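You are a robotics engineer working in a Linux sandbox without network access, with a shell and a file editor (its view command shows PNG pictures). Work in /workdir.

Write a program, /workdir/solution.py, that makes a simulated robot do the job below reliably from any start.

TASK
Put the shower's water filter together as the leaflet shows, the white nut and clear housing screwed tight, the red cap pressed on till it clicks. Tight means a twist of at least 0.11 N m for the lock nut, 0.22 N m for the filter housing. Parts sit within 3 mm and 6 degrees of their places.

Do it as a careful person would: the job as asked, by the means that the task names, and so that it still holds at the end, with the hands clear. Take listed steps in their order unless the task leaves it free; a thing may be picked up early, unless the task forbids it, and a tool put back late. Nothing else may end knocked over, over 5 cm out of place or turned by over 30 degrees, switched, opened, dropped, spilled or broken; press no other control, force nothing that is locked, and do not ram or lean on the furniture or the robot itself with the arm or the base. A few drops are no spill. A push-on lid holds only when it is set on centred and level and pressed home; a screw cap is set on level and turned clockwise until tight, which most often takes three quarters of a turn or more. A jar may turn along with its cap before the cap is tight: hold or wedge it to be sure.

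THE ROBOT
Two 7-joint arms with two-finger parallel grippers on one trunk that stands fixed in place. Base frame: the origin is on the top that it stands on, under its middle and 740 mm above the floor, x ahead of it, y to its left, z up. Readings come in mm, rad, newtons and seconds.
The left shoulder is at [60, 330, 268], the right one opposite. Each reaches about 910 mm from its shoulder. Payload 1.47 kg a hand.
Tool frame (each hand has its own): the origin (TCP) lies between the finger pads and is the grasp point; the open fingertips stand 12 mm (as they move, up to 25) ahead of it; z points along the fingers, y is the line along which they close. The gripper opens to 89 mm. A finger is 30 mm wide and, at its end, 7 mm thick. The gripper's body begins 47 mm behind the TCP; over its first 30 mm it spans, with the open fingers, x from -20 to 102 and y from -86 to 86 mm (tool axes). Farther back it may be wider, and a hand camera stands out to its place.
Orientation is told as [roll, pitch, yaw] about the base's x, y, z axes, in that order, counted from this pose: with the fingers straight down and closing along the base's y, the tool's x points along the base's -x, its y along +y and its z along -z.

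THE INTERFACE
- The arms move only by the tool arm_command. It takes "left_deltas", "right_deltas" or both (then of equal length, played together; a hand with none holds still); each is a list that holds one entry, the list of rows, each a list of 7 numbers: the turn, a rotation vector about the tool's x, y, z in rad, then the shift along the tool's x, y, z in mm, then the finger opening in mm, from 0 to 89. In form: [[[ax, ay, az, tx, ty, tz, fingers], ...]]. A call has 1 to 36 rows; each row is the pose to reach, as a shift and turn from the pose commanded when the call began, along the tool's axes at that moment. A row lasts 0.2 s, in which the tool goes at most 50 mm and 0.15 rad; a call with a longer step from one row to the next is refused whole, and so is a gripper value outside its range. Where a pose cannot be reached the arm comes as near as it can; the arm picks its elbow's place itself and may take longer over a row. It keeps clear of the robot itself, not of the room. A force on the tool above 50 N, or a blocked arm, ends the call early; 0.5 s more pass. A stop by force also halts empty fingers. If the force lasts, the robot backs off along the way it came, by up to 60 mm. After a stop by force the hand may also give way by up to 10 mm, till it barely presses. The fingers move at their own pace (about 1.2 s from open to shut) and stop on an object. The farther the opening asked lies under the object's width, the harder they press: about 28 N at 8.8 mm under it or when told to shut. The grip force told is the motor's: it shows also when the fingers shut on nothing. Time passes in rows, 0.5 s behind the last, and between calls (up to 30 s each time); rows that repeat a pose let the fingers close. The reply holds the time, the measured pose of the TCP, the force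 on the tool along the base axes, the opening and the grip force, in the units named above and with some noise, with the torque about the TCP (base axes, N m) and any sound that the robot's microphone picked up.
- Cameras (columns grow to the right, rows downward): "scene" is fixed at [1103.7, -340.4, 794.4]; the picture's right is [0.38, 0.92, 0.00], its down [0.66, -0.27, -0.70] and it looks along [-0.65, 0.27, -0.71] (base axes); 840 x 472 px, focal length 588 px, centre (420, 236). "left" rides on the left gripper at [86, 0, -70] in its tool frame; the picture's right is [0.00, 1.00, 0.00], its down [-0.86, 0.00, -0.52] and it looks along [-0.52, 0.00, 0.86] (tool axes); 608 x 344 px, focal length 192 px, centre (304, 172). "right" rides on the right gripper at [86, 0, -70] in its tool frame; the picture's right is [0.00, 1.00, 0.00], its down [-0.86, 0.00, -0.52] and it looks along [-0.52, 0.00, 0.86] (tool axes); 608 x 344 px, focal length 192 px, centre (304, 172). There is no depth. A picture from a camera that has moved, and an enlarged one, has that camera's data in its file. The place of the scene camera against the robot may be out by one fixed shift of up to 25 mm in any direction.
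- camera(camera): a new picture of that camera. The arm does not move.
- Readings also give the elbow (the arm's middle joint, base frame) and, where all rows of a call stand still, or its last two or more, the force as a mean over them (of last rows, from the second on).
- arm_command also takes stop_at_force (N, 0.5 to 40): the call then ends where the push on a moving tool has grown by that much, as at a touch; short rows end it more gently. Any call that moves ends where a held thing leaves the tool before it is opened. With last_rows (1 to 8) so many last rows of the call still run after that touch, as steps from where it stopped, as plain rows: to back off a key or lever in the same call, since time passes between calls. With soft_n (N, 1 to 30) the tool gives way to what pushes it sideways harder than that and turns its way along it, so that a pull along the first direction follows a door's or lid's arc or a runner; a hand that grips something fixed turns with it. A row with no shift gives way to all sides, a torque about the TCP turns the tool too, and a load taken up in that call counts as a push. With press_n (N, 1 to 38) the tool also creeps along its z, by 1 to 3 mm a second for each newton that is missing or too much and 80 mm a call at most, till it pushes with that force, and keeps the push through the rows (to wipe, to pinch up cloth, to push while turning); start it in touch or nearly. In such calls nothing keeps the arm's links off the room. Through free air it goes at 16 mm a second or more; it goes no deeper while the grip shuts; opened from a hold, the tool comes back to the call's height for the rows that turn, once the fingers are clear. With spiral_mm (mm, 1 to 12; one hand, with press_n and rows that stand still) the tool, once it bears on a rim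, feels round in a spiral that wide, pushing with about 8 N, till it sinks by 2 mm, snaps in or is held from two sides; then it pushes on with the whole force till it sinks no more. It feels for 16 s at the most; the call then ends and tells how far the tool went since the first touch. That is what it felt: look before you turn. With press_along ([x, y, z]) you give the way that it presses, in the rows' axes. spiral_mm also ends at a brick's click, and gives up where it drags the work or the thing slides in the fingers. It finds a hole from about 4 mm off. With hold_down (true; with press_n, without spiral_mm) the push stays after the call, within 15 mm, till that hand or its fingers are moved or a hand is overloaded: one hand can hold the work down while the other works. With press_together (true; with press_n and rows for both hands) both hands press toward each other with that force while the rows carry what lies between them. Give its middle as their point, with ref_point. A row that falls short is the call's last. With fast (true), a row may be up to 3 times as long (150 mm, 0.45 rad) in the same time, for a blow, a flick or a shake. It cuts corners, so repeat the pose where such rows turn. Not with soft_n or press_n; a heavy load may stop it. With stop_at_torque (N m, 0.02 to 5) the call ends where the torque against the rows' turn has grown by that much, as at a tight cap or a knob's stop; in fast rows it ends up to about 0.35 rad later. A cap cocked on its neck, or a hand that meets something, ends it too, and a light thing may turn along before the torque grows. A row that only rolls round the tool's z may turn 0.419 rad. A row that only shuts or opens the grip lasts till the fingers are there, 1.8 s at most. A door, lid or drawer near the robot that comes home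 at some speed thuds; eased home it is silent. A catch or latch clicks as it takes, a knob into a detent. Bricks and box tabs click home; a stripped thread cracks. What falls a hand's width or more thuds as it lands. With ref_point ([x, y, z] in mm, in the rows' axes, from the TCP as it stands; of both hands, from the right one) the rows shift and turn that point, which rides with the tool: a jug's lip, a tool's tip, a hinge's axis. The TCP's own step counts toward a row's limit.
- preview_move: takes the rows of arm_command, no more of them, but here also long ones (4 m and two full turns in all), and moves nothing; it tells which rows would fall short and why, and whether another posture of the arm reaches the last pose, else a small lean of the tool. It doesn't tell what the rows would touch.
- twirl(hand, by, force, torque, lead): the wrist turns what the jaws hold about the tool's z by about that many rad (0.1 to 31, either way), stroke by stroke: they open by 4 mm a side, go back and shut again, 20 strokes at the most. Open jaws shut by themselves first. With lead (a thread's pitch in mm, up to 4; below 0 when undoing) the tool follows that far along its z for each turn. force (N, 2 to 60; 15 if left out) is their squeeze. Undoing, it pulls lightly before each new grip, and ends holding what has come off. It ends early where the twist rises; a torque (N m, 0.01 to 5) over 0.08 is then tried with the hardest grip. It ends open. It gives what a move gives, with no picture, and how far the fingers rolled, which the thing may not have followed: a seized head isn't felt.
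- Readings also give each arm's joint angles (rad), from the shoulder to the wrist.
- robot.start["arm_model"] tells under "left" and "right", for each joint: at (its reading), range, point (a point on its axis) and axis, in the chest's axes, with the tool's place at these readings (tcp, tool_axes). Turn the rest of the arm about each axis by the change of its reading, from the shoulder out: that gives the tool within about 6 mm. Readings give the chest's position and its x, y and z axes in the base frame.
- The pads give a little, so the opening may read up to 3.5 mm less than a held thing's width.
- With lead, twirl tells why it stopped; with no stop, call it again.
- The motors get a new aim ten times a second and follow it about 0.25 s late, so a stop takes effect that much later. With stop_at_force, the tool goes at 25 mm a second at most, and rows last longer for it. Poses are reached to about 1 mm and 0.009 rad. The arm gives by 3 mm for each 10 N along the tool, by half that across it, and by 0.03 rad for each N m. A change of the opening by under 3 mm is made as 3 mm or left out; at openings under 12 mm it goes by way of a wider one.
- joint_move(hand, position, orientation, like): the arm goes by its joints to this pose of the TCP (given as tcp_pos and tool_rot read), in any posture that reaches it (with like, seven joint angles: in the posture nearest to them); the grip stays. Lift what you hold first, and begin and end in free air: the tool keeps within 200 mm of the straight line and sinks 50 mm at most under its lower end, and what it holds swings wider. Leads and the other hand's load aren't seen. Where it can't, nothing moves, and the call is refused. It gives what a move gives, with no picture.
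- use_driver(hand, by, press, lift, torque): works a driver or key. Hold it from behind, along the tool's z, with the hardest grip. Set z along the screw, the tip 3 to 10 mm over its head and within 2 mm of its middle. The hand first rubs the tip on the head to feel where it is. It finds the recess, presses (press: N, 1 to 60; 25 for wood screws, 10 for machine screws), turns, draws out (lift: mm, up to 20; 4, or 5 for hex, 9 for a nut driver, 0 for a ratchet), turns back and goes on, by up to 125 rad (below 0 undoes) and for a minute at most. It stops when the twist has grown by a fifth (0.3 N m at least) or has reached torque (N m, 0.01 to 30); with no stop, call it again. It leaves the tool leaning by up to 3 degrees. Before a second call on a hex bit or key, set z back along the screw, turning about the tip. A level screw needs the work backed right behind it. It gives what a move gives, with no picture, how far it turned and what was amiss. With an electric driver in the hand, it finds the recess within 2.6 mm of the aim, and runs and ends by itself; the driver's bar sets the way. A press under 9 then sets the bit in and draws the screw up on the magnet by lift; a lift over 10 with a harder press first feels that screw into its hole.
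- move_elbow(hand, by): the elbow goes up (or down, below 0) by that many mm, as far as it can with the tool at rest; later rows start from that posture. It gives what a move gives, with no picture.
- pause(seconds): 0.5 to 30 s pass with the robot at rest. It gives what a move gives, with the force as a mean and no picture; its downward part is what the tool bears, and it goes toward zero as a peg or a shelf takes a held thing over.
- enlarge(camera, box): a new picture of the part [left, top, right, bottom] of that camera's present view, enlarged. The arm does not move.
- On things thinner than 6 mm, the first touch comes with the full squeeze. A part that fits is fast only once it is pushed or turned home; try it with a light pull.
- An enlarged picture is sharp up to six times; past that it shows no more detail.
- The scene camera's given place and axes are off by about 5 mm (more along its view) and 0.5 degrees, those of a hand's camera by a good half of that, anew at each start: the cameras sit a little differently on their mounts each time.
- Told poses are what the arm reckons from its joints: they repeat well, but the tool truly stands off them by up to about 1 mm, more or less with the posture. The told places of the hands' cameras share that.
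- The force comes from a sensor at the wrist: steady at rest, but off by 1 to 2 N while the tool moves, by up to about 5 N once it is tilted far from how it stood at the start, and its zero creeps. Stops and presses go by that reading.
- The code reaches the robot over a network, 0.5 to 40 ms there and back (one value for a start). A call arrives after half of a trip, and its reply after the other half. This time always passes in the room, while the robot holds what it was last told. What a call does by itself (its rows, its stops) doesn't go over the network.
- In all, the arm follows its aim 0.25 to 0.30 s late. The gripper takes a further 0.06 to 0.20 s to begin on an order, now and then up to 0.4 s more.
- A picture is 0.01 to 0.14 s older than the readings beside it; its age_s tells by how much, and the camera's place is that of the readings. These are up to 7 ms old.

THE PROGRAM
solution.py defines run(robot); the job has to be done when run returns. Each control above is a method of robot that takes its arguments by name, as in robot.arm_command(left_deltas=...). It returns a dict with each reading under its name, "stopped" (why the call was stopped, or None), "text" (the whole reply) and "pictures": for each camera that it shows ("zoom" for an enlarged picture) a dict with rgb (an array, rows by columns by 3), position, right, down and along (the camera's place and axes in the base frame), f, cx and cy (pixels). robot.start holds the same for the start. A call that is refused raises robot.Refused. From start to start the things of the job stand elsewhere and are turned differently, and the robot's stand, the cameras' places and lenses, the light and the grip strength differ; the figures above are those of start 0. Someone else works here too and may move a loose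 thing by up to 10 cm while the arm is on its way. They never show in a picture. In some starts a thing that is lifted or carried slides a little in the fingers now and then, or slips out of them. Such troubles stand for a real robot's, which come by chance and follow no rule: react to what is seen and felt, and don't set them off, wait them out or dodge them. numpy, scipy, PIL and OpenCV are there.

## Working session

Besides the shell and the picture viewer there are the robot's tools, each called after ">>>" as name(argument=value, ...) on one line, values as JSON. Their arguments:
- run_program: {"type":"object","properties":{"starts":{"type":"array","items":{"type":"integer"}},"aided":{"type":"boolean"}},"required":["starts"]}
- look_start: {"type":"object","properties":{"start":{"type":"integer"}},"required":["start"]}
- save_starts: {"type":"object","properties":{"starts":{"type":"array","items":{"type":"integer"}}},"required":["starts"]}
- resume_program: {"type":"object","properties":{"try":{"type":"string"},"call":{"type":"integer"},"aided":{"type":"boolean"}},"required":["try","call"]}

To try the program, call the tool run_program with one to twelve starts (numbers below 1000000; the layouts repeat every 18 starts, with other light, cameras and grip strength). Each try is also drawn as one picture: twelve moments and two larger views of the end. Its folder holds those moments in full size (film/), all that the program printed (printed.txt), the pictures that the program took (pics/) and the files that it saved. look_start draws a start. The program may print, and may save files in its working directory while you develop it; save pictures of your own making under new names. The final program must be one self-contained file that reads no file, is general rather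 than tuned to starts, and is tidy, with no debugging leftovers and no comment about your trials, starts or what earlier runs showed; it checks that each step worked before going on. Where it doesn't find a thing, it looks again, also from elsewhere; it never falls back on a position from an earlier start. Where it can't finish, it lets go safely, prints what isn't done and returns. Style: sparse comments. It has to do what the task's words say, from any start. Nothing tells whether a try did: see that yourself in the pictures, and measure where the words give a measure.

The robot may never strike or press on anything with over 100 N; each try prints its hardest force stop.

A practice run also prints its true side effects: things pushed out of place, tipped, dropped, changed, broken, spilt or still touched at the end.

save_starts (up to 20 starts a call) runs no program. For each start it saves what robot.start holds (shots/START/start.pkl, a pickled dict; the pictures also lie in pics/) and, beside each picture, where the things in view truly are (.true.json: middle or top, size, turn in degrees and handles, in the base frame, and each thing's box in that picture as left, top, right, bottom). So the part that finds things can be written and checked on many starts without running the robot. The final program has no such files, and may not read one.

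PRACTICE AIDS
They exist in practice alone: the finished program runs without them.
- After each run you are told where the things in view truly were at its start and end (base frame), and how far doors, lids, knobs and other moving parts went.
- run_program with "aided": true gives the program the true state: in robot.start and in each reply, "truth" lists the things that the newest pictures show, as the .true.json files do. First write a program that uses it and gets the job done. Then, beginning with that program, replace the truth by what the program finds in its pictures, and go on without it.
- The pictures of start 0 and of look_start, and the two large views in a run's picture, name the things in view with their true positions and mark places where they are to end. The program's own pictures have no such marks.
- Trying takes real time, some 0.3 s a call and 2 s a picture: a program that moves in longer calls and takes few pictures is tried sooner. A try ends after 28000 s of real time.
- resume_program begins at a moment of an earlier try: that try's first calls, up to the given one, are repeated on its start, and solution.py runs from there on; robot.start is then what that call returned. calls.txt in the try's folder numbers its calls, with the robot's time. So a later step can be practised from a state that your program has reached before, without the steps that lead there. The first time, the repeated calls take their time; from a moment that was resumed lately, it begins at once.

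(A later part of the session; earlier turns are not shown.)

```bash
cd /workdir; python3 -c "
import pickle,json,numpy as np
for s in range(18):
    d=pickle.load(open(f'shots/{s}/start.pkl','rb'))
    P=d['pictures']
    T={}
    for c in ['scene','left','right']:
        for t in json.load(open(f'shots/{s}/pics/000_{c}.true.json'))['things']: T[t['name']]=t
    print('==',s,'L',d['left_tcp_pos'],'R',d['right_tcp_pos'],'cam',P['scene']['position'],P['scene']['f'],P['left']['f'],P['right']['f'])
    print('  ','; '.join(f\"{n.split()[0][:4]+n.split()[-1][:4]} {[int(x) for x in t['centre']]} {t.get('yaw')}\" for n,t in T.items()))
"

```

```text
== 0 L [462.9, -4.6, 282.3] R [417.3, -396.3, 330.9] cam [1103.7 -340.4  794.4] 588.1 191.7 191.7
   watebase [444, -150, 69] -3.0; sealring [666, -217, 14] 93.0; steestra [325, -140, 9] 90.0; goldcart [248, -214, 14] -149.0; orancart [250, -140, 14] 90.0; blaccart [325, -220, 14] 90.0; sedipad [164, -167, 9] -54.0; locknut [637, -138, 12] 93.0; filthous [775, -155, 73] 93.0; dustcap [700, -134, 12] 93.0; filtleaf [680, 141, 133] 12.0; smalt-sh [296, 146, 11] None; filttray [250, -180, 7] 0.0; filttray [714, -179, 7] 3.0
== 1 L [462.4, -9.9, 338.2] R [368.0, -280.1, 349.3] cam [ 977.2 -639.9  795. ] 648.4 191.7 191.7
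   watebase [484, -107, 69] -71.0; sealring [636, -204, 14] 83.0; steestra [325, -140, 9] 90.0; goldcart [193, -237, 14] 101.0; orancart [250, -140, 14] 90.0; blaccart [325, -220, 14] 90.0; sedipad [108, -216, 5] 89.0; locknut [621, -121, 12] 83.0; filthous [754, -162, 73] 83.0; dustcap [683, -128, 12] 83.0; filttray [250, -180, 7] 0.0; filtleaf [737, 139, 133] -9.0; smalt-sh [296, 146, 11] None; filttray [690, -175, 7] -7.0
== 2 L [449.2, 111.0, 280.1] R [399.7, -233.3, 302.6] cam [778.5 522.7 856.1] 573.8 191.7 191.7
   watebase [460, -3, 69] -50.0; sealring [551, 208, 14] 176.0; steestra [490, -125, 9] 180.0; goldcart [570, -216, 14] -9.0; orancart [490, -200, 14] 180.0; blaccart [570, -125, 14] 180.0; sedipad [636, -292, 5] 132.0; locknut [469, 189, 12] 176.0; filthous [503, 324, 73] 176.0; dustcap [473, 252, 12] 176.0; filtleaf [246, 164, 133] 92.0; filttray [519, 260, 7] 86.0; filttray [530, -200, 7] 90.0; smalt-sh [204, -154, 11] None
== 3 L [386.9, 58.8, 338.7] R [343.1, -310.1, 352.7] cam [1070.4 -553.   669.1] 635.5 191.7 191.7
   watebase [460, -146, 69] 72.0; sealring [660, -216, 14] 90.0; steestra [325, -140, 9] 90.0; goldcart [199, -300, 10] -11.0; orancart [250, -140, 14] 90.0; blaccart [325, -220, 14] 90.0; sedipad [118, -75, 5] 72.0; locknut [635, -135, 12] 90.0; filthous [772, -160, 73] 90.0; dustcap [698, -135, 12] 90.0; smalt-sh [296, 146, 11] None; filtleaf [650, 124, 133] 12.0; filttray [250, -180, 7] 0.0
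== 4 L [461.7, 31.8, 324.8] R [424.0, -513.9, 281.7] cam [1074.5 -408.3  814.3] 613.6 191.7 191.7
   watebase [462, -177, 69] -150.0; sealring [660, -216, 14] 90.0; steestra [339, -188, 9] 81.0; goldcart [180, -72, 10] -96.0; orancart [265, -176, 14] 81.0; blaccart [326, -267, 14] 81.0; sedipad [191, -164, 9] 81.0; locknut [635, -135, 12] 90.0; filthous [772, -160, 73] 90.0; dustcap [698, -135, 12] 90.0; filtleaf [658, 125, 133] 3.0; smalt-sh [296, 146, 11] None; filttray [258, -216, 7] -9.0
== 5 L [388.9, 43.5, 317.0] R [412.9, -437.1, 290.0] cam [ 902.8 -503.4  837.2] 648.4 191.7 191.7
   watebase [440, -154, 69] -131.0; sealring [653, -204, 14] 93.0; steestra [325, -140, 9] 90.0; goldcart [165, -72, 10] 114.0; orancart [250, -140, 14] 90.0; blaccart [325, -220, 14] 90.0; sedipad [175, -193, 9] -56.0; locknut [624, -124, 12] 93.0; filthous [762, -143, 73] 93.0; dustcap [687, -121, 12] 93.0; smalt-sh [296, 146, 11] None; filtleaf [671, 128, 133] -16.0; filttray [250, -180, 7] 0.0
== 6 L [461.4, 28.9, 358.4] R [432.0, -355.0, 289.2] cam [ 982.1 -496.6  806.2] 645.7 191.7 191.7
   watebase [485, -145, 69] 95.0; sealring [651, -209, 14] 90.0; steestra [326, -138, 9] 91.0; goldcart [197, -210, 14] 81.0; orancart [251, -139, 14] 91.0; blaccart [327, -218, 14] 91.0; sedipad [176, -140, 9] 91.0; locknut [627, -127, 12] 90.0; filthous [763, -153, 73] 90.0; dustcap [690, -128, 12] 90.0; filttray [251, -179, 7] 1.0; filtleaf [708, 145, 133] -6.0; smalt-sh [296, 146, 11] None; filttray [701, -173, 7] 0.0
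== 7 L [462.7, -7.8, 318.4] R [454.3, -481.2, 327.3] cam [1005.3 -380.6  816.5] 558.6 191.7 191.7
   watebase [465, -114, 69] -41.0; sealring [650, -213, 14] 87.0; steestra [327, -166, 9] 89.0; goldcart [239, -264, 14] -119.0; orancart [252, -165, 14] 89.0; blaccart [326, -246, 14] 89.0; sedipad [161, -183, 9] 123.0; locknut [629, -131, 12] 87.0; filthous [765, -161, 73] 87.0; dustcap [692, -133, 12] 87.0; filtleaf [626, 80, 133] 1.0; smalt-sh [296, 146, 11] None; filttray [252, -205, 7] -1.0; filttray [702, -179, 7] -3.0
== 8 L [461.1, 39.7, 257.2] R [459.4, -406.3, 263.8] cam [1000.9 -341.6  923.9] 647.8 191.7 191.7
   watebase [484, -112, 69] 25.0; sealring [660, -216, 14] 90.0; steestra [325, -140, 9] 90.0; goldcart [149, -69, 10] -164.0; orancart [250, -140, 14] 90.0; blaccart [325, -220, 14] 90.0; sedipad [242, -206, 9] -104.0; locknut [635, -135, 12] 90.0; filthous [772, -160, 73] 90.0; dustcap [698, -135, 12] 90.0; filtleaf [703, 127, 133] 16.0; smalt-sh [296, 146, 11] None; filttray [250, -180, 7] 0.0; filttray [710, -180, 7] 0.0
== 9 L [462.3, -15.6, 361.7] R [387.6, -412.4, 302.6] cam [ 854.  -541.9  879.5] 648.4 191.7 191.7
   watebase [489, -164, 69] -176.0; sealring [652, -206, 14] 89.0; steestra [330, -160, 9] 86.0; goldcart [195, -236, 14] -7.0; orancart [255, -154, 14] 86.0; blaccart [324, -239, 14] 86.0; sedipad [180, -149, 9] 86.0; locknut [628, -125, 12] 89.0; filthous [765, -152, 73] 89.0; dustcap [691, -126, 12] 89.0; filttray [252, -194, 7] -4.0; filtleaf [710, 125, 133] -5.0; smalt-sh [296, 146, 11] None
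== 10 L [462.3, -21.4, 346.6] R [409.4, -431.4, 297.4] cam [1056.6 -481.2  717.4] 588.9 191.7 191.7
   watebase [490, -181, 69] -45.0; sealring [656, -214, 14] 89.0; steestra [336, -175, 9] 77.0; goldcart [204, -247, 14] -15.0; orancart [263, -157, 14] 77.0; blaccart [318, -253, 14] 77.0; sedipad [115, -105, 5] -86.0; locknut [632, -132, 12] 89.0; filthous [768, -159, 73] 89.0; dustcap [695, -133, 12] 89.0; filtleaf [632, 80, 133] 3.0; filttray [254, -196, 7] -13.0; smalt-sh [296, 146, 11] None; filttray [706, -178, 7] -1.0
== 11 L [386.5, 61.6, 342.4] R [255.8, -679.5, 316.8] cam [1168.3 -488.9  900.6] 648.4 191.7 191.7
   watebase [486, -119, 69] -137.0; sealring [656, -186, 14] 84.0; steestra [325, -140, 9] 90.0; goldcart [238, -240, 14] -120.0; orancart [250, -140, 14] 90.0; blaccart [325, -220, 14] 90.0; sedipad [175, -140, 9] 90.0; locknut [640, -103, 12] 84.0; filthous [773, -143, 73] 84.0; dustcap [702, -110, 12] 84.0; smalt-sh [296, 146, 11] None; filttray [250, -180, 7] 0.0; filtleaf [734, 140, 133] 13.0
== 12 L [401.9, 231.2, 269.4] R [381.9, -87.7, 354.7] cam [881.7 486.8 840.3] 580.3 191.7 191.7
   watebase [519, 157, 69] -169.0; sealring [566, 310, 14] 180.0; steestra [490, -25, 9] -180.0; goldcart [586, -103, 14] -55.0; orancart [490, -100, 14] -180.0; blaccart [570, -25, 14] -180.0; sedipad [422, -209, 5] 8.0; locknut [485, 285, 12] 180.0; filthous [510, 422, 73] 180.0; dustcap [485, 348, 12] 180.0; filtleaf [259, 278, 133] 80.0; filttray [530, 360, 7] 90.0; filttray [530, -100, 7] 90.0; smalt-sh [204, -54, 11] None
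== 13 L [462.8, 11.3, 340.5] R [369.9, -396.4, 314.8] cam [ 861.1 -485.2  860. ] 626.6 191.7 191.7
   watebase [507, -177, 69] -39.0; sealring [656, -206, 14] 93.0; steestra [330, -139, 9] 89.0; goldcart [210, -204, 14] -3.0; orancart [255, -137, 14] 89.0; blaccart [329, -219, 14] 89.0; sedipad [160, -115, 9] -104.0; locknut [627, -127, 12] 93.0; filthous [765, -144, 73] 93.0; dustcap [690, -123, 12] 93.0; filtleaf [671, 143, 133] -11.0; smalt-sh [296, 146, 11] None; filttray [254, -177, 7] -1.0
== 14 L [318.5, 29.0, 366.5] R [432.6, -400.6, 288.7] cam [1070.6 -431.9  841.8] 598.9 191.7 191.7
   watebase [528, -123, 69] -81.0; sealring [660, -216, 14] 90.0; steestra [338, -175, 9] 82.0; goldcart [216, -250, 14] 50.0; orancart [264, -165, 14] 82.0; blaccart [328, -255, 14] 82.0; sedipad [190, -155, 9] 82.0; locknut [635, -135, 12] 90.0; filthous [772, -160, 73] 90.0; dustcap [698, -135, 12] 90.0; smalt-sh [296, 146, 11] None; filttray [259, -205, 7] -8.0
== 15 L [462.5, -15.3, 318.3] R [482.9, -440.5, 285.5] cam [1427.4 -855.2  791. ] 648.4 191.7 191.7
   watebase [459, -164, 69] 95.0; sealring [642, -188, 14] 88.0; steestra [329, -124, 9] 95.0; goldcart [234, -213, 14] 123.0; orancart [255, -130, 14] 95.0; blaccart [336, -204, 14] 95.0; sedipad [173, -289, 5] -67.0; locknut [621, -106, 12] 88.0; filthous [756, -137, 73] 88.0; dustcap [683, -109, 12] 88.0; smalt-sh [296, 146, 11] None; filtleaf [741, 147, 133] -3.0; filttray [258, -170, 7] 5.0; filttray [694, -154, 7] -2.0
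== 16 L [389.9, 37.5, 282.8] R [421.0, -328.3, 279.1] cam [1068.4 -446.2  733. ] 612.2 191.7 191.7
   watebase [475, -134, 69] 74.0; sealring [653, -186, 14] 83.0; steestra [325, -140, 9] 90.0; goldcart [104, -157, 10] -123.0; orancart [250, -140, 14] 90.0; blaccart [325, -220, 14] 90.0; sedipad [199, -71, 5] 80.0; locknut [638, -103, 12] 83.0; filthous [771, -144, 73] 83.0; dustcap [700, -110, 12] 83.0; smalt-sh [296, 146, 11] None; filtleaf [649, 134, 133] 7.0; filttray [250, -180, 7] 0.0; filttray [707, -156, 7] -7.0
== 17 L [450.4, 107.0, 264.5] R [418.9, -197.5, 298.2] cam [943.3 415.1 881.7] 648.4 191.7 191.7
   watebase [533, -20, 69] 98.0; sealring [566, 210, 14] 180.0; steestra [473, -123, 9] -179.0; goldcart [509, -263, 14] 54.0; orancart [474, -198, 14] -179.0; blaccart [553, -122, 14] -179.0; sedipad [638, -331, 5] 152.0; locknut [485, 185, 12] 180.0; filthous [510, 322, 73] 180.0; dustcap [485, 248, 12] 180.0; filtleaf [249, 165, 133] 95.0; filttray [514, -198, 7] 91.0; filttray [530, 260, 7] 90.0; smalt-sh [204, -154, 11] None
```

View /workdir/runs/002_start2/pics/000_scene.png

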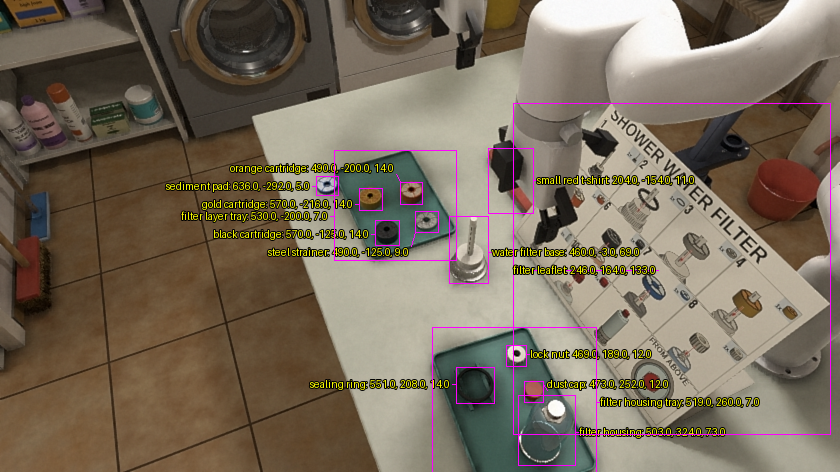

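```bash
cd /workdir; cat > solution.py <<'EOF'
import numpy as np
from PIL import Image
def run(robot):
    def z(name, cam, box):
        r = robot.enlarge(camera=cam, box=box)
        p = r['pictures']['zoom']
        print(name, p['rgb'].shape, {k:v for k,v in p.items() if k!='rgb'})
        Image.fromarray(p['rgb']).save(name+'.png')
        return r
    T = {t['name']:t for t in robot.start['truth']} if isinstance(robot.start['truth'],list) else robot.start['truth']
    print(robot.start['truth'])
    r=z('leaf_a','scene',[440,80,650,240])
    print(r['text']); print(r.keys())
    z('leaf_b','scene',[600,130,810,290])
    z('leaf_c','scene',[440,180,650,340])
    z('leaf_d','scene',[560,250,770,410])
    for n in ['water filter base','sealing ring','lock nut','dust cap','filter housing','filter layer tray']:
        b=T[n]['box']; cx=(b[0]+b[2])/2; cy=(b[1]+b[3])/2; h=max(b[2]-b[0],b[3]-b[1])/2+8
        z(n.replace(' ','_'),'scene',[int(cx-h),int(cy-h),int(cx+h),int(min(cy+h,472))])
EOF
```

```text
(no output)
```

>>> run_program(starts=[3], aided=true)

```text
start 3: the program crashed; ended at 1 s after 4 calls; force stops 0; side effects: none; picture: runs/003_start3/film.png
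truly, at the start (base frame, mm): water filter base middle [460.0, -146.0, 69.0], turned 72.0 degrees; sealing ring middle [660.0, -216.0, 14.0], turned 90.0 degrees; steel strainer middle [325.0, -140.0, 9.0], turned 90.0 degrees; gold cartridge middle [199.0, -300.0, 10.0], turned -11.0 degrees; orange cartridge middle [250.0, -140.0, 14.0], turned 90.0 degrees; black cartridge middle [325.0, -220.0, 14.0], turned 90.0 degrees; sediment pad middle [118.0, -75.0, 5.0], turned 72.0 degrees; lock nut middle [635.0, -135.0, 12.0], turned 90.0 degrees; filter housing middle [772.0, -160.0, 73.0], turned 90.0 degrees; dust cap middle [698.0, -135.0, 12.0], turned 90.0 degrees; small red t-shirt middle [296.0, 146.0, 11.0], its own corners (two of the hem, then the upper outer ends) [[269.0, 255.0, 12.0], [343.0, 255.0, 8.0], [362.0, 176.0, 9.0], [231.0, 174.0, 11.0]], the middle of its top edge [291.0, 258.0, 8.0], 27% lying open; filter leaflet middle [650.0, 124.0, 133.0], turned 12.0 degrees; filter layer tray middle [250.0, -180.0, 7.0], turned 0.0 degrees
truly, at the end (base frame, mm): water filter base middle [460.0, -146.0, 69.0], turned 72.0 degrees; sealing ring middle [660.0, -216.0, 14.0], turned 90.0 degrees; steel strainer middle [325.0, -140.0, 9.0], turned 90.0 degrees; gold cartridge middle [199.0, -300.0, 10.0], turned -11.0 degrees; orange cartridge middle [250.0, -140.0, 14.0], turned 90.0 degrees; black cartridge middle [325.0, -220.0, 14.0], turned 90.0 degrees; sediment pad middle [118.0, -75.0, 5.0], turned 72.0 degrees; lock nut middle [635.0, -135.0, 12.0], turned 90.0 degrees; filter housing middle [772.0, -160.0, 73.0], turned 90.0 degrees; dust cap middle [698.0, -135.0, 12.0], turned 90.0 degrees; small red t-shirt middle [296.0, 146.0,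 11.0], its own corners (two of the hem, then the upper outer ends) [[269.0, 255.0, 12.0], [343.0, 255.0, 8.0], [362.0, 176.0, 9.0], [231.0, 174.0, 11.0]], the middle of its top edge [291.0, 258.0, 8.0], 27% lying open; filter leaflet middle [650.0, 124.0, 133.0], turned 12.0 degrees; filter layer tray middle [250.0, -180.0, 7.0], turned 0.0 degrees
, 'tilt': 0, 'foot_top_z': [4.0, 20.0]}, {'name': 'filter housing', 'centre': [772.0, -160.0, 73.0], 'size': [57.0, 56.0, 138.0], 'yaw': 90.0, 'tilt': 0, 'foot_top_z': [4.0, 142.0]}, {'name': 'dust cap', 'centre': [698.0, -135.0, 12.0], 'size': [27.0, 27.0, 16.0], 'yaw': 90.0, 'tilt': 0, 'foot_top_z': [4.0, 20.0]}, {'name': 'small red t-shirt', 'centre': [296.0, 146.0, 11.0], 'corners': [[386.0, 46.0, 17.0], [393.0, 249.0, 2.0], [201.0, 246.0, 10.0], [208.0, 51.0, 19.0]], 'top_z': 34.0, 'own_corners': [[269.0, 255.0, 12.0], [343.0, 255.0, 8.0], [362.0, 176.0, 9.0], [231.0, 174.0, 11.0]], 'lies_open': 0.27, 'neck': [291.0, 258.0, 8.0]}, {'name': 'filter leaflet', 'centre': [650.0, 124.0, 133.0], 'size': [420.0, 193.0, 265.0], 'yaw': 12.0, 'tilt': 0, 'foot_top_z': [0.0, 265.0]}, {'name': 'filter layer tray', 'centre': [250.0, -180.0, 7.0], 'size': [240.0, 170.0, 13.0], 'yaw': 0.0, 'tilt': 0, 'foot_top_z': [0.0, 13.0]}]
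leaf_a (472, 840, 3) {'position': array([1070.4, -553. ,  669.1]), 'right': array([0.6273, 0.7787, 0.    ]), 'down': array([ 0.4568, -0.368 , -0.8099]), 'along': array([-0.6307,  0.5081, -0.5866]), 'f': 1874.6, 'cx': 51.3, 'cy': 460.2, 'age_s': 0.075}
2.95 times; it has an f, cx and cy of its own
dict_keys(['stopped', 'text', '2.95 times; it has an f, cx and cy of its own', 'truth', 'pictures'])
leaf_b (472, 840, 3) {'position': array([1070.4, -553. ,  669.1]), 'right': array([0.6273, 0.7787, 0.    ]), 'down': array([ 0.4568, -0.368 , -0.8099]), 'along': array([-0.6307,  0.5081, -0.5866]), 'f': 1874.6, 'cx': -399.0, 'cy': 312.7, 'age_s': 0.058}
leaf_c (472, 840, 3) {'position': array([1070.4, -553. ,  669.1]), 'right': array([0.6273, 0.7787, 0.    ]), 'down': array([ 0.4568, -0.368 , -0.8099]), 'along': array([-0.6307,  0.5081, -0.5866]), 'f': 1874.6, 'cx': 51.3, 'cy': 165.2, 'age_s': 0.089}
leaf_d (472, 840, 3) {'position': array([1070.4, -553. ,  669.1]), 'right': array([0.6273, 0.7787, 0.    ]), 'down': array([ 0.4568, -0.368 , -0.8099]), 'along': array([-0.6307,  0.5081, -0.5866]), 'f': 1874.6, 'cx': -302.7, 'cy': -41.3, 'age_s': 0.062}
Traceback (most recent call last):
  File "solution.py", line 18, in run
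    b=T[n]['box']; cx=(b[0]+b[2])/2; cy=(b[1]+b[3])/2; h=max(b[2]-b[0],b[3]-b[1])/2+8
      ~~~~^^^^^^^
KeyError: 'box'
```

```bash
cd /workdir; ls -R runs/003_start3; python3 -c "
from PIL import Image
W=Image.new('RGB',(1680,944))
for i,n in enumerate('abcd'):
    W.paste(Image.open(f'runs/003_start3/leaf_{n}.png'),((i%2)*840,(i//2)*472))
W.save('/tmp/m.png')"
```

```text
runs/003_start3:
calls.txt
film
film.png
leaf_a.png
leaf_b.png
leaf_c.png
leaf_d.png
pics
printed.txt
solution.py

runs/003_start3/film:
00_0s.png
01_0s.png
02_0s.png
03_0s.png
04_0s.png
05_0s.png
06_1s.png
07_1s.png
08_1s.png
09_1s.png
10_1s.png
11_1s.png

runs/003_start3/pics:
000_left.json
000_left.png
000_right.json
000_right.png
000_scene.json
000_scene.png
001_zoom.json
001_zoom.png
002_zoom.json
002_zoom.png
003_zoom.json
003_zoom.png
004_zoom.json
004_zoom.png
```

View /tmp/m.png

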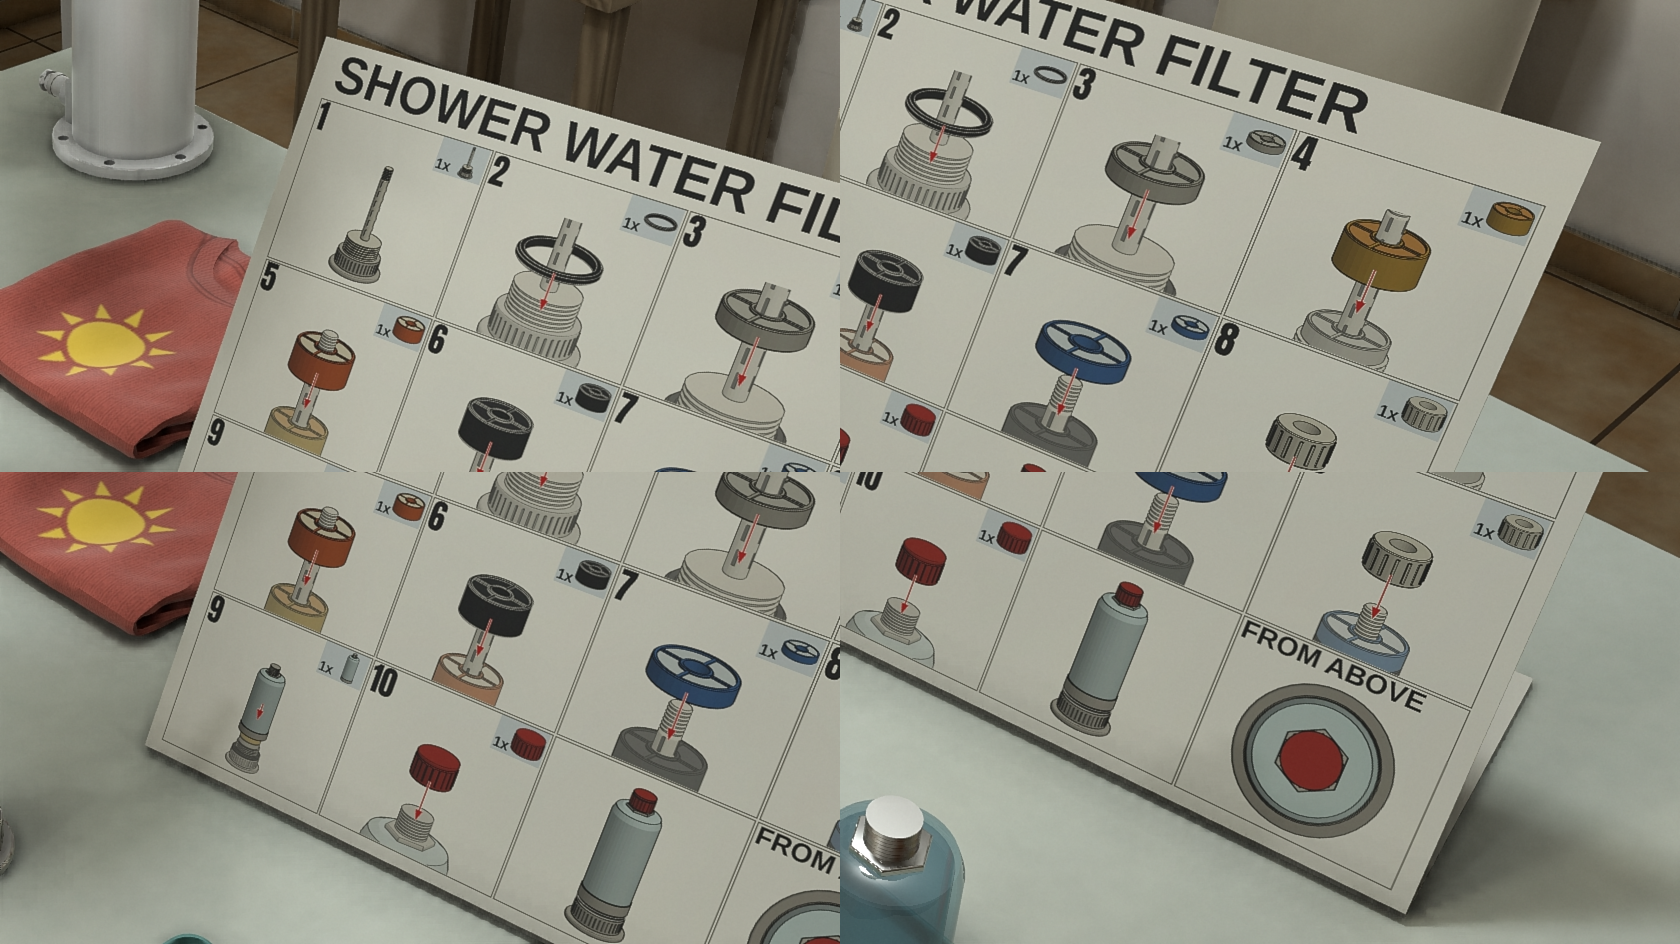

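```bash
cd /workdir; cat runs/003_start3/calls.txt; mkdir -p dev; cat > dev/lib0.py <<'EOF'
import numpy as np, cv2, time
from PIL import Image
from scipy.spatial.transform import Rotation as Rot, Slerp
R0 = np.diag([-1.0, 1.0, -1.0])
def rot_of(rpy): return Rot.from_euler('xyz', rpy).as_matrix() @ R0
def rpy_of(R): return Rot.from_matrix(R @ R0).as_euler('xyz')
def down(yaw): return rot_of([0, 0, yaw])
def project(p, X):
    d = np.asarray(X, float) - p['position']
    z = d @ p['along']
    return np.stack([p['cx'] + p['f'] * (d @ p['right']) / z, p['cy'] + p['f'] * (d @ p['down']) / z], -1)
class Bot:
    def __init__(s, robot):
        s.r = robot; s.last = robot.start; s.T = {}; s.note(robot.start)
        s.grip = {h: min(89, robot.start[h+'_gripper_width']) for h in ('left', 'right')}
    def note(s, r):
        if 'left_tcp_pos' in r: s.last = r
        for t in r.get('truth', []) or []: s.T[t['name']] = t
        return r
    def pos(s, h): return np.array(s.last[h + '_tcp_pos'], float)
    def rot(s, h): return rot_of(s.last[h + '_tool_rot'])
    def force(s, h): return np.array(s.last[h + '_contact_force'], float)
    def cmd(s, h, rows, **kw):
        r = s.note(s.r.arm_command(**{h + '_deltas': [[list(map(float, x)) for x in rows]]}, **kw))
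        s.grip[h] = rows[-1][6]
        return r
    def move(s, h, p=None, R=None, g=None, step=40, astep=0.13, hold=0, **kw):
        p0, Ra = s.pos(h), s.rot(h)
        p = p0 if p is None else np.asarray(p, float)
        R = Ra if R is None else R
        g = s.grip[h] if g is None else g
        d = Ra.T @ (p - p0); w = Rot.from_matrix(Ra.T @ R).as_rotvec()
        n = int(max(1, np.ceil(np.linalg.norm(d) / step), np.ceil(np.linalg.norm(w) / astep)))
        if n + hold > 36:
            f = 0.5
            s.move(h, p0 + (p - p0) * f, Ra @ Rot.from_rotvec(w * f).as_matrix(), g, step, astep, **kw)
            return s.move(h, p, R, g, step, astep, hold, **kw)
        rows = [[*(w * k / n), *(d * k / n), g] for k in range(1, n + 1)]
        rows += [rows[-1]] * hold
        return s.cmd(h, rows, **kw)
    def show(s, h, tag=''):
        r = s.last
        print(tag, 't', r['t'], h, r[h+'_tcp_pos'], r[h+'_tool_rot'], 'F', r[h+'_contact_force'], 'M', r[h+'_wrist_torque'], 'w', r[h+'_gripper_width'], r[h+'_grip_force'], 'stop', r['stopped'], [k for k in r if k not in s.r.start], r.get('sound',''))
    def zoom(s, cam, pic, X, rad, name=None):
        c = project(pic, X); d = (np.asarray(X) - pic['position']) @ pic['along']
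        h = rad * pic['f'] / d
        H, W = pic['rgb'].shape[:2]
        box = [max(0, c[0]-h), max(0, c[1]-h), min(W, c[0]+h), min(H, c[1]+h)]
        p = s.note(s.r.enlarge(camera=cam, box=[int(round(x)) for x in box]))['pictures']['zoom']
        if name: Image.fromarray(p['rgb']).save(name + '.png')
        return p
    def cam(s, cam, name=None):
        p = s.note(s.r.camera(camera=cam))['pictures'][cam]
        if name: Image.fromarray(p['rgb']).save(name + '.png')
        return p
EOF
cat > dev/e1.py <<'EOF'
def run(robot):
    b = Bot(robot)
    sc = robot.start['pictures']['scene']
    for n, rad in [('water filter base', 75), ('sealing ring', 45), ('filter housing', 70), ('lock nut', 30), ('dust cap', 30), ('black cartridge',35)]:
        b.zoom('scene', sc, b.T[n]['centre'], rad, 's_' + n.replace(' ', '_'))
    r = b.move('left', [400, 150, 350]); print(r['text']); print(r['pictures'].keys() if 'pictures' in r else None)
    B = np.array(b.T['water filter base']['centre'])
    # side view of base: camera looks horizontally
    h = 'right'
    b.move(h, [B[0]-100, B[1]-60, 220], down(0)); b.show(h)
    R = rot_of([0, -0.6, 0])
    b.move(h, [B[0]-75, B[1]-60, 140], R); b.show(h)
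    b.move(h, [B[0]-75, B[1], 140], R); b.show(h)
    p = b.cam(h, 'base_side')
    b.zoom(h, p, B*[1,1,0]+[0,0,25], 40, 'base_low')
    b.zoom(h, p, B*[1,1,0]+[0,0,120], 25, 'base_hi')
    b.move(h, [B[0]-75, B[1], 220], down(0)); b.show(h)
    for n in ['sealing ring', 'lock nut', 'dust cap', 'steel strainer', 'orange cartridge', 'black cartridge']:
        c = np.array(b.T[n]['centre'])
        b.move(h, [c[0], c[1], 220]); 
        b.move(h, [c[0], c[1], 180 if c[0]>500 else 80]); b.show(h)
        p = b.cam(h, 'h_' + n.replace(' ', '_'))
        b.zoom(h, p, c, 40, 'hz_' + n.replace(' ', '_'))
        b.move(h, [c[0], c[1], 220]); 
EOF
cat dev/lib0.py dev/e1.py > solution.py
```

```text
1 0.0 s enlarge
2 0.3 s enlarge
3 0.5 s enlarge
4 0.8 s enlarge
```

>>> run_program(starts=[3], aided=true)

```text
start 3: the program ran to its end; ended at 39 s after 44 calls; force stops 0; side effects: none; picture: runs/004_start3/film.png
truly, at the start (base frame, mm): water filter base middle [460.0, -146.0, 69.0], turned 72.0 degrees; sealing ring middle [660.0, -216.0, 14.0], turned 90.0 degrees; steel strainer middle [325.0, -140.0, 9.0], turned 90.0 degrees; gold cartridge middle [199.0, -300.0, 10.0], turned -11.0 degrees; orange cartridge middle [250.0, -140.0, 14.0], turned 90.0 degrees; black cartridge middle [325.0, -220.0, 14.0], turned 90.0 degrees; sediment pad middle [118.0, -75.0, 5.0], turned 72.0 degrees; lock nut middle [635.0, -135.0, 12.0], turned 90.0 degrees; filter housing middle [772.0, -160.0, 73.0], turned 90.0 degrees; dust cap middle [698.0, -135.0, 12.0], turned 90.0 degrees; small red t-shirt middle [296.0, 146.0, 11.0], its own corners (two of the hem, then the upper outer ends) [[269.0, 255.0, 12.0], [343.0, 255.0, 8.0], [362.0,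 176.0, 9.0], [231.0, 174.0, 11.0]], the middle of its top edge [291.0, 258.0, 8.0], 27% lying open; filter leaflet middle [650.0, 124.0, 133.0], turned 12.0 degrees; filter layer tray middle [250.0, -180.0, 7.0], turned 0.0 degrees
truly, at the end (base frame, mm): water filter base middle [460.0, -146.0, 69.0], turned 72.0 degrees; sealing ring middle [660.0, -216.0, 14.0], turned 90.0 degrees; steel strainer middle [325.0, -140.0, 9.0], turned 90.0 degrees; gold cartridge middle [199.0, -300.0, 10.0], turned -11.0 degrees; orange cartridge middle [250.0, -140.0, 14.0], turned 90.0 degrees; black cartridge middle [325.0, -220.0, 14.0], turned 90.0 degrees; sediment pad middle [118.0, -75.0, 5.0], turned 72.0 degrees; lock nut middle [635.0, -135.0, 12.0], turned 90.0 degrees; filter housing middle [772.0, -160.0, 73.0], turned 90.0 degrees; dust cap middle [698.0, -135.0, 12.0], turned 90.0 degrees; filter layer tray middle [250.0, -180.0, 7.0], turned 0.0 degrees; small red t-shirt middle [296.0, 146.0, 11.0], its own corners (two of the hem, then the upper outer ends) [[269.0, 255.0, 12.0], [343.0, 255.0, 8.0], [362.0, 176.0, 9.0], [231.0, 174.0, 11.0]], the middle of its top edge [291.0, 258.0, 8.0], 27% lying open; filter leaflet middle [650.0, 124.0, 133.0], turned 12.0 degrees; filter housing tray middle [710.0, -180.0, 7.0], turned 0.0 degrees
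: [400.0, 150.3, 350.2]
left_tool_rot: [-0.006, -0.002, -0.002]
left_contact_force: [0.2, 0.1, -0.1]
left_wrist_torque: [-0.01, 0.02, 0.0]
left_gripper_width: 88.9
left_grip_force: 0.0
left_joint angles: [0.555, -0.319, -0.058, 2.014, -0.014, 1.442, -2.642]
left_elbow: [26.0, 355.0, 563.1]
right_tcp_pos: [343.0, -310.0, 352.7]
right_tool_rot: [0.002, 0.002, 0.005]
right_contact_force: [-0.3, 0.0, 0.2]
right_wrist_torque: [0.0, -0.05, 0.0]
right_gripper_width: 88.9
right_grip_force: 0.0
right_joint angles: [1.154, -0.922, -0.618, 2.218, -0.483, 1.726, -2.478]
right_elbow: [4.0, -532.0, 478.9]
left joints allow a turn about the tool's z of: [0.524, -6.283]
chest position: [0.0, 0.2, 267.9]
chest axes: [[1.0, 0.0, 0.0], [0.0, 1.0, 0.0], [0.0, 0.0, 1.0]]
dict_keys([])
 t 4.4 right [360.0, -206.4, 219.9] [-0.004, 0.005, 0.003] F [0.4, 0.1, 0.3] M [-0.02, 0.06, 0.01] w 88.9 0.1 stop None ["right joints allow a turn about the tool's z of"] 
 t 5.9 right [385.4, -205.5, 140.2] [0.0, -0.601, -0.002] F [-0.3, 0.4, 0.0] M [-0.04, -0.02, -0.03] w 88.9 0.2 stop None ["right joints allow a turn about the tool's z of"] 
 t 7.7 right [385.8, -147.0, 140.0] [0.002, -0.601, -0.002] F [0.2, 0.0, -0.2] M [0.01, 0.02, 0.0] w 88.9 0.1 stop None ["right joints allow a turn about the tool's z of"] 
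 t 9.8 right [383.7, -145.5, 219.7] [0.007, -0.003, 0.005] F [-0.2, 0.7, 0.7] M [-0.09, -0.02, 0.0] w 88.9 0.0 stop None ["right joints allow a turn about the tool's z of"] 
 t 13.7 right [660.0, -215.8, 180.9] [0.005, -0.003, 0.002] F [-0.4, 0.1, 0.4] M [-0.02, -0.07, 0.0] w 88.9 0.1 stop None ["right joints allow a turn about the tool's z of"] 
 t 18.7 right [634.5, -134.8, 180.0] [0.002, -0.003, 0.0] F [0.0, 0.3, 0.3] M [-0.04, 0.02, 0.0] w 88.9 0.0 stop None ["right joints allow a turn about the tool's z of"] 
 t 22.1 right [697.4, -134.2, 181.1] [0.002, -0.003, 0.0] F [0.2, 0.5, 0.4] M [-0.07, 0.02, -0.01] w 88.9 0.0 stop None ["right joints allow a turn about the tool's z of"] 
 t 28.7 right [325.0, -140.3, 80.2] [0.0, -0.002, 0.0] F [-0.2, 0.5, 0.2] M [-0.07, -0.01, 0.01] w 88.9 0.1 stop None ["right joints allow a turn about the tool's z of"] 
 t 32.7 right [249.5, -140.9, 80.1] [-0.002, -0.002, -0.002] F [0.3, 0.4, 0.0] M [-0.05, 0.04, 0.0] w 88.9 0.1 stop None ["right joints allow a turn about the tool's z of"] 
 t 36.9 right [325.0, -220.1, 79.7] [0.0, 0.0, 0.0] F [0.1, 0.7, -0.4] M [-0.1, 0.03, 0.01] w 88.9 0.1 stop None ["right joints allow a turn about the tool's z of"]
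```

```bash
cd /workdir; cat > dev/mont.py <<'EOF'
import sys
from PIL import Image, ImageDraw
def mont(files, out='/tmp/m.png', cols=2, w=None):
    ims=[Image.open(f).convert('RGB') for f in files]
    if w: ims=[i.resize((w,int(i.height*w/i.width)),Image.LANCZOS) for i in ims]
    W=max(i.width for i in ims); H=max(i.height for i in ims)
    rows=(len(ims)+cols-1)//cols
    M=Image.new('RGB',(W*cols,H*rows))
    for k,(i,f) in enumerate(zip(ims,files)):
        ImageDraw.Draw(i).text((3,3),'/'.join(f.split('/')[-3:]),fill=(255,255,0))
        M.paste(i,((k%cols)*W,(k//cols)*H))
    M.save(out)
if __name__=='__main__':
    a=sys.argv[1:]
    mont(a[3:],a[0],int(a[1]),int(a[2]) or None)
EOF
python3 dev/mont.py /tmp/m.png 2 0 runs/004_start3/s_*.png; python3 dev/mont.py /tmp/m2.png 3 0 runs/004_start3/base_*.png runs/004_start3/hz_*.png
```

```text
(no output)
```

View /tmp/m.png

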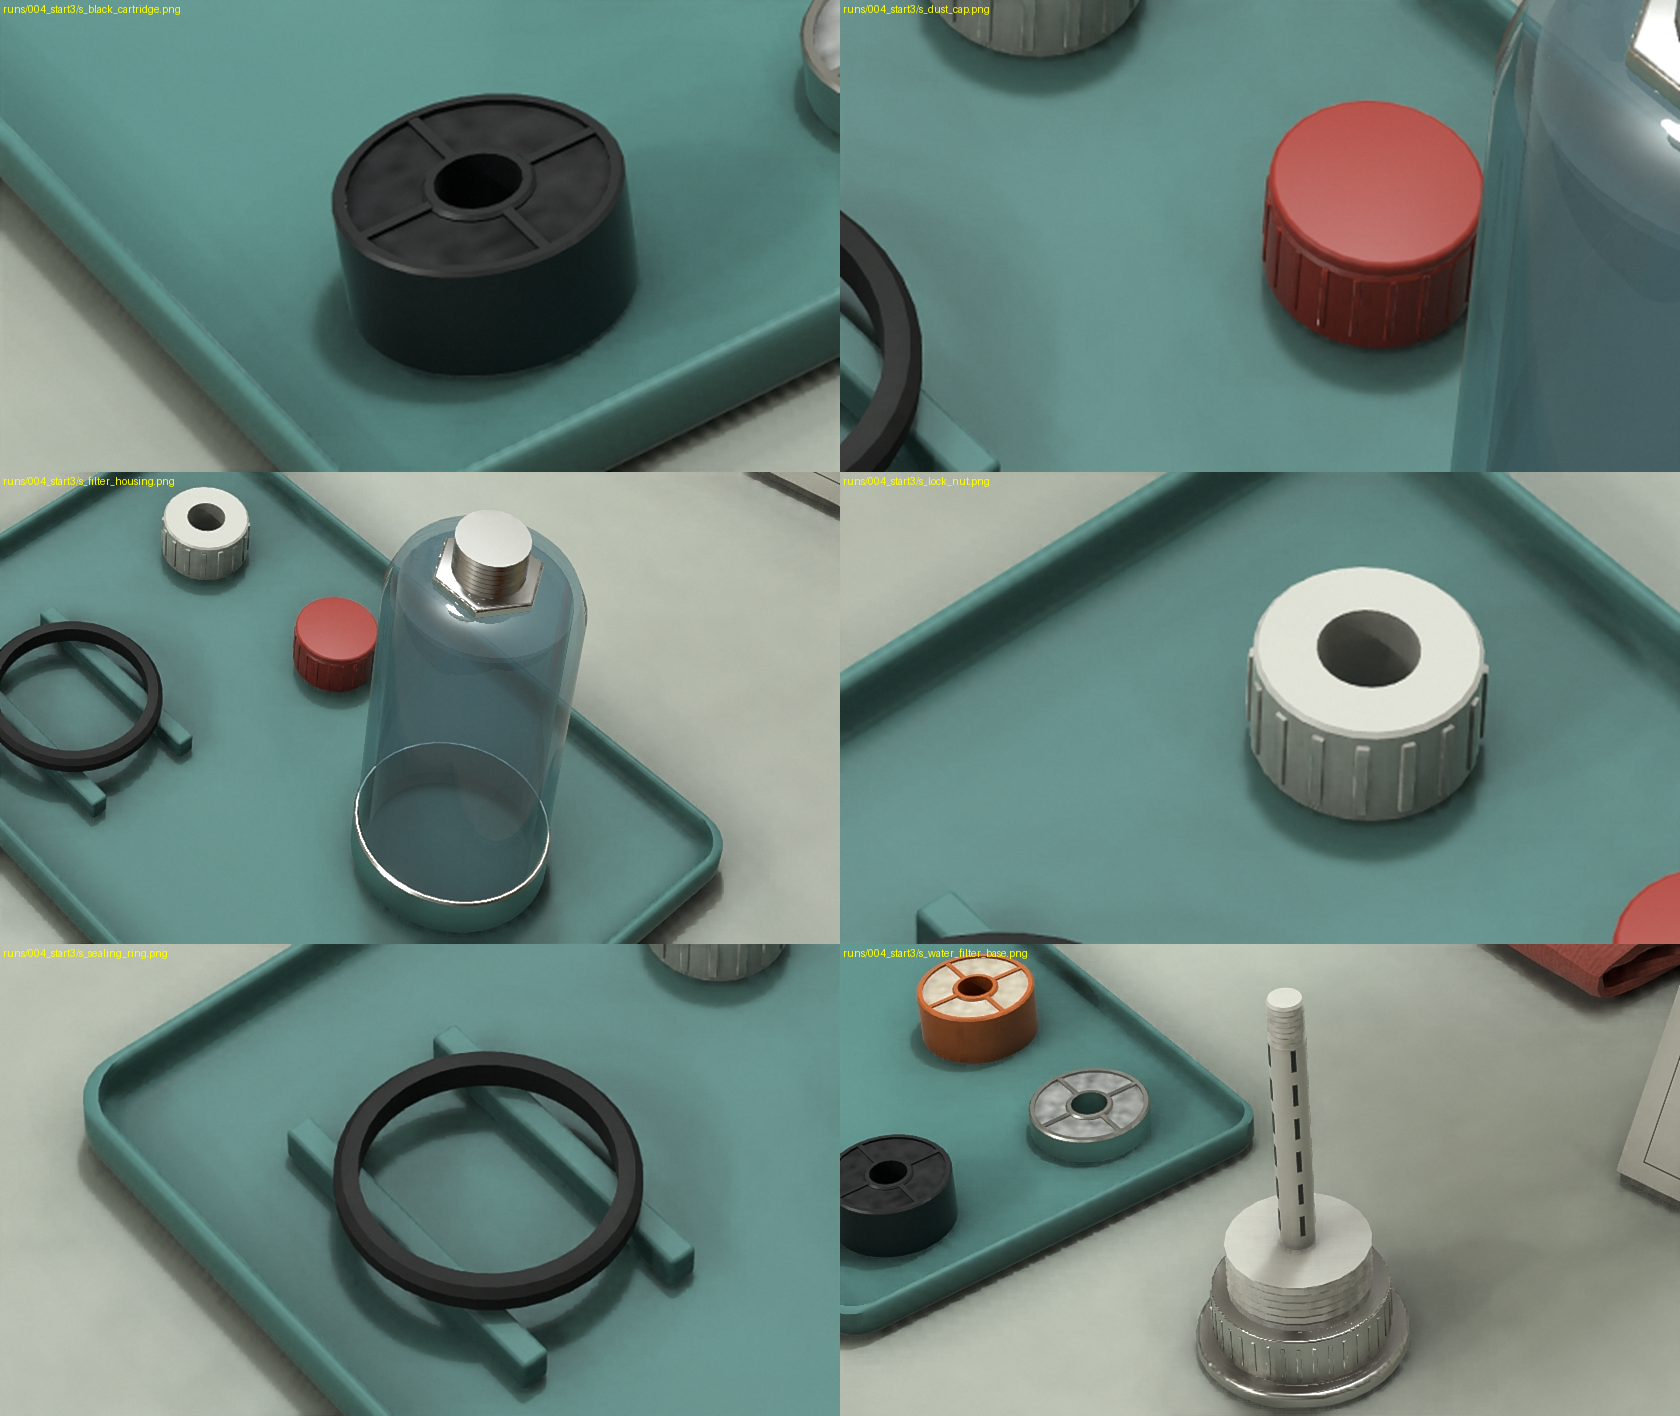

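View /tmp/m2.png

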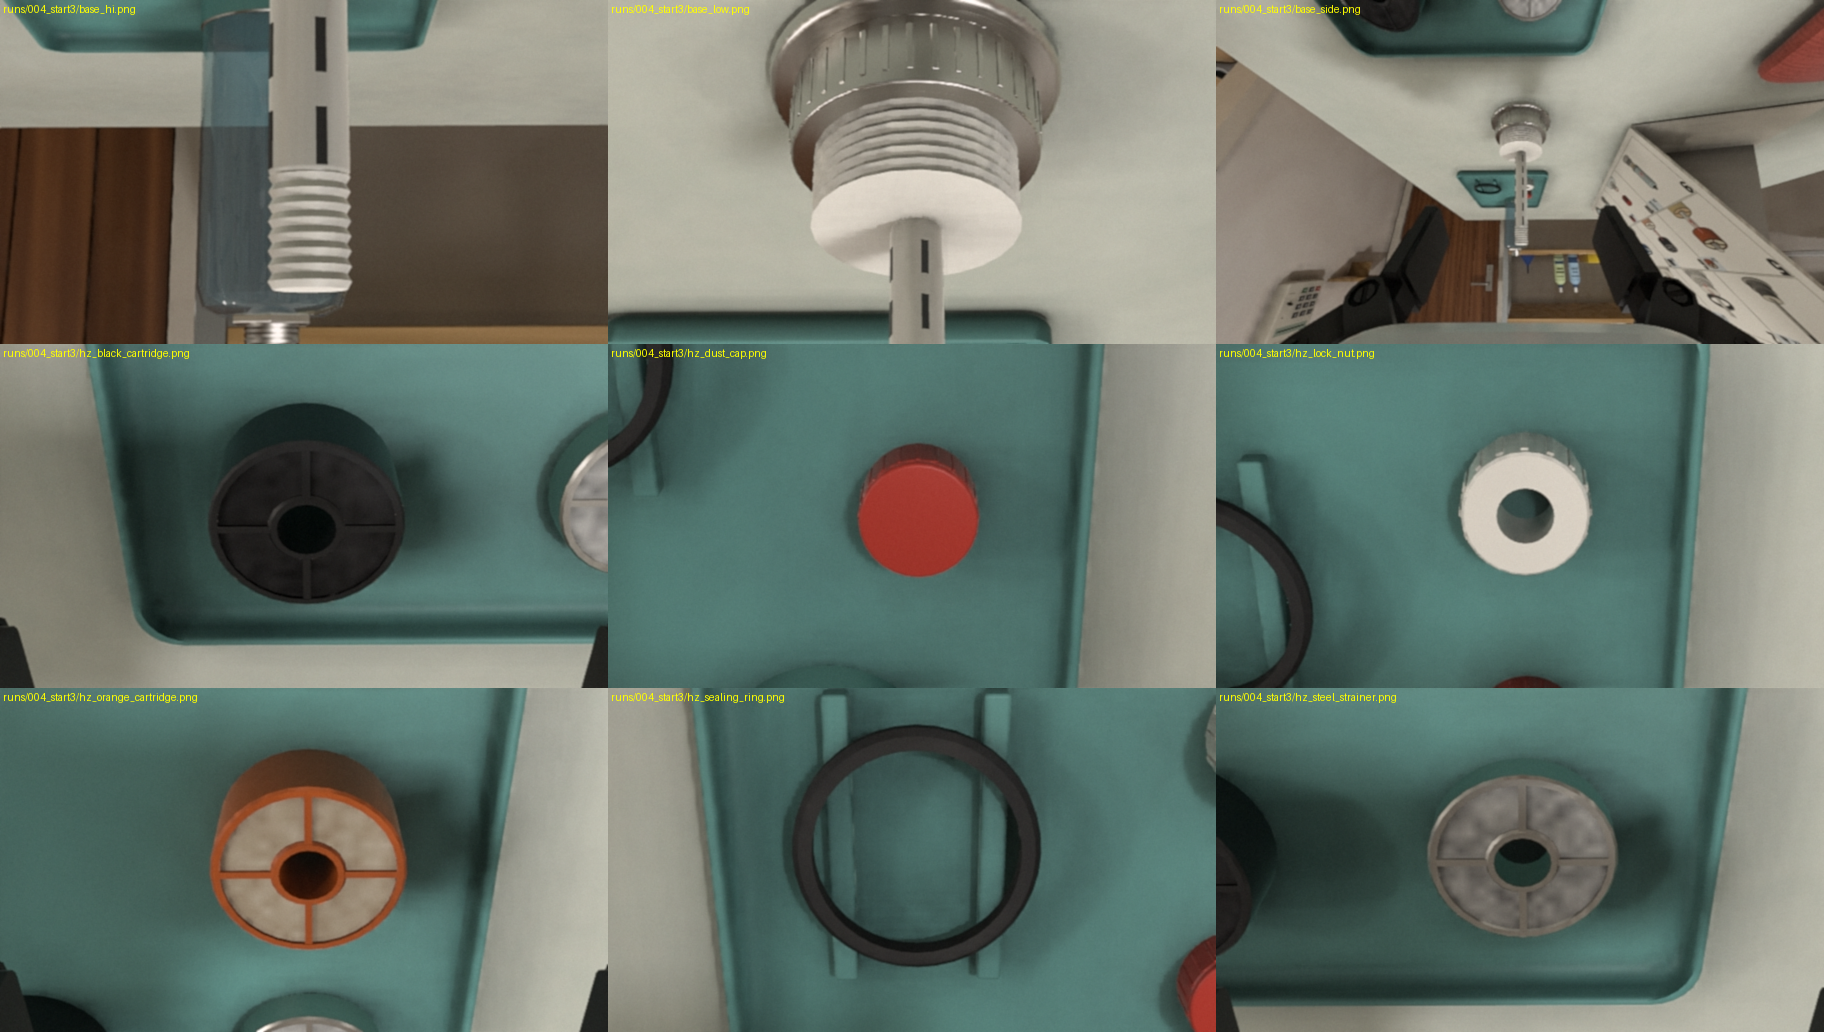

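```bash
cd /workdir; cat > dev/e2.py <<'EOF'
import pickle
def run(robot):
    b = Bot(robot)
    B = np.array(b.T['water filter base']['centre'])
    sc = robot.start['pictures']['scene']
    b.move('left', [400, 150, 350])
    h = 'right'
    # gripper looks
    b.move(h, [560, -330, 200], down(0.9)); b.show(h)
    b.zoom('scene', sc, b.pos(h) + [0, 0, 70], 130, 'g_a')
    b.move(h, [560, -330, 200], down(-0.67)); b.show(h)
    b.zoom('scene', sc, b.pos(h) + [0, 0, 70], 130, 'g_b')
    b.move(h, g=42, hold=6); b.show(h)
    b.zoom('scene', sc, b.pos(h) + [0, 0, 70], 130, 'g_c')
    b.zoom('scene', sc, b.pos(h) + [0, 0, 10], 60, 'g_d')
    # finger tip heights
    b.move(h, [500, -290, 60], down(0))
    for g in [89, 75, 60, 50, 42, 28, 14, 6, 0]:
        b.move(h, [500, -290, 35], down(0), g=g, hold=6)
        b.move(h, [500, -290, 5], step=1, stop_at_force=3); b.show(h, f'tip {g}')
        b.move(h, [500, -290, 35])
    # palm depth
    b.move(h, [500, -290, 200], g=42)
    b.move(h, [B[0], B[1], 200], hold=2)
    b.move(h, [B[0], B[1], 105], hold=2, stop_at_force=3); b.show(h, 'pre')
    b.move(h, [B[0], B[1], 70], step=1, stop_at_force=3); b.show(h, 'palm')
    b.zoom('scene', sc, b.pos(h) + [0, 0, 10], 100, 'g_e')
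    b.cam(h, 'g_f')
    b.move(h, [B[0], B[1], 200])
EOF
cat dev/lib0.py dev/e2.py > solution.py
```

```text
(no output)
```

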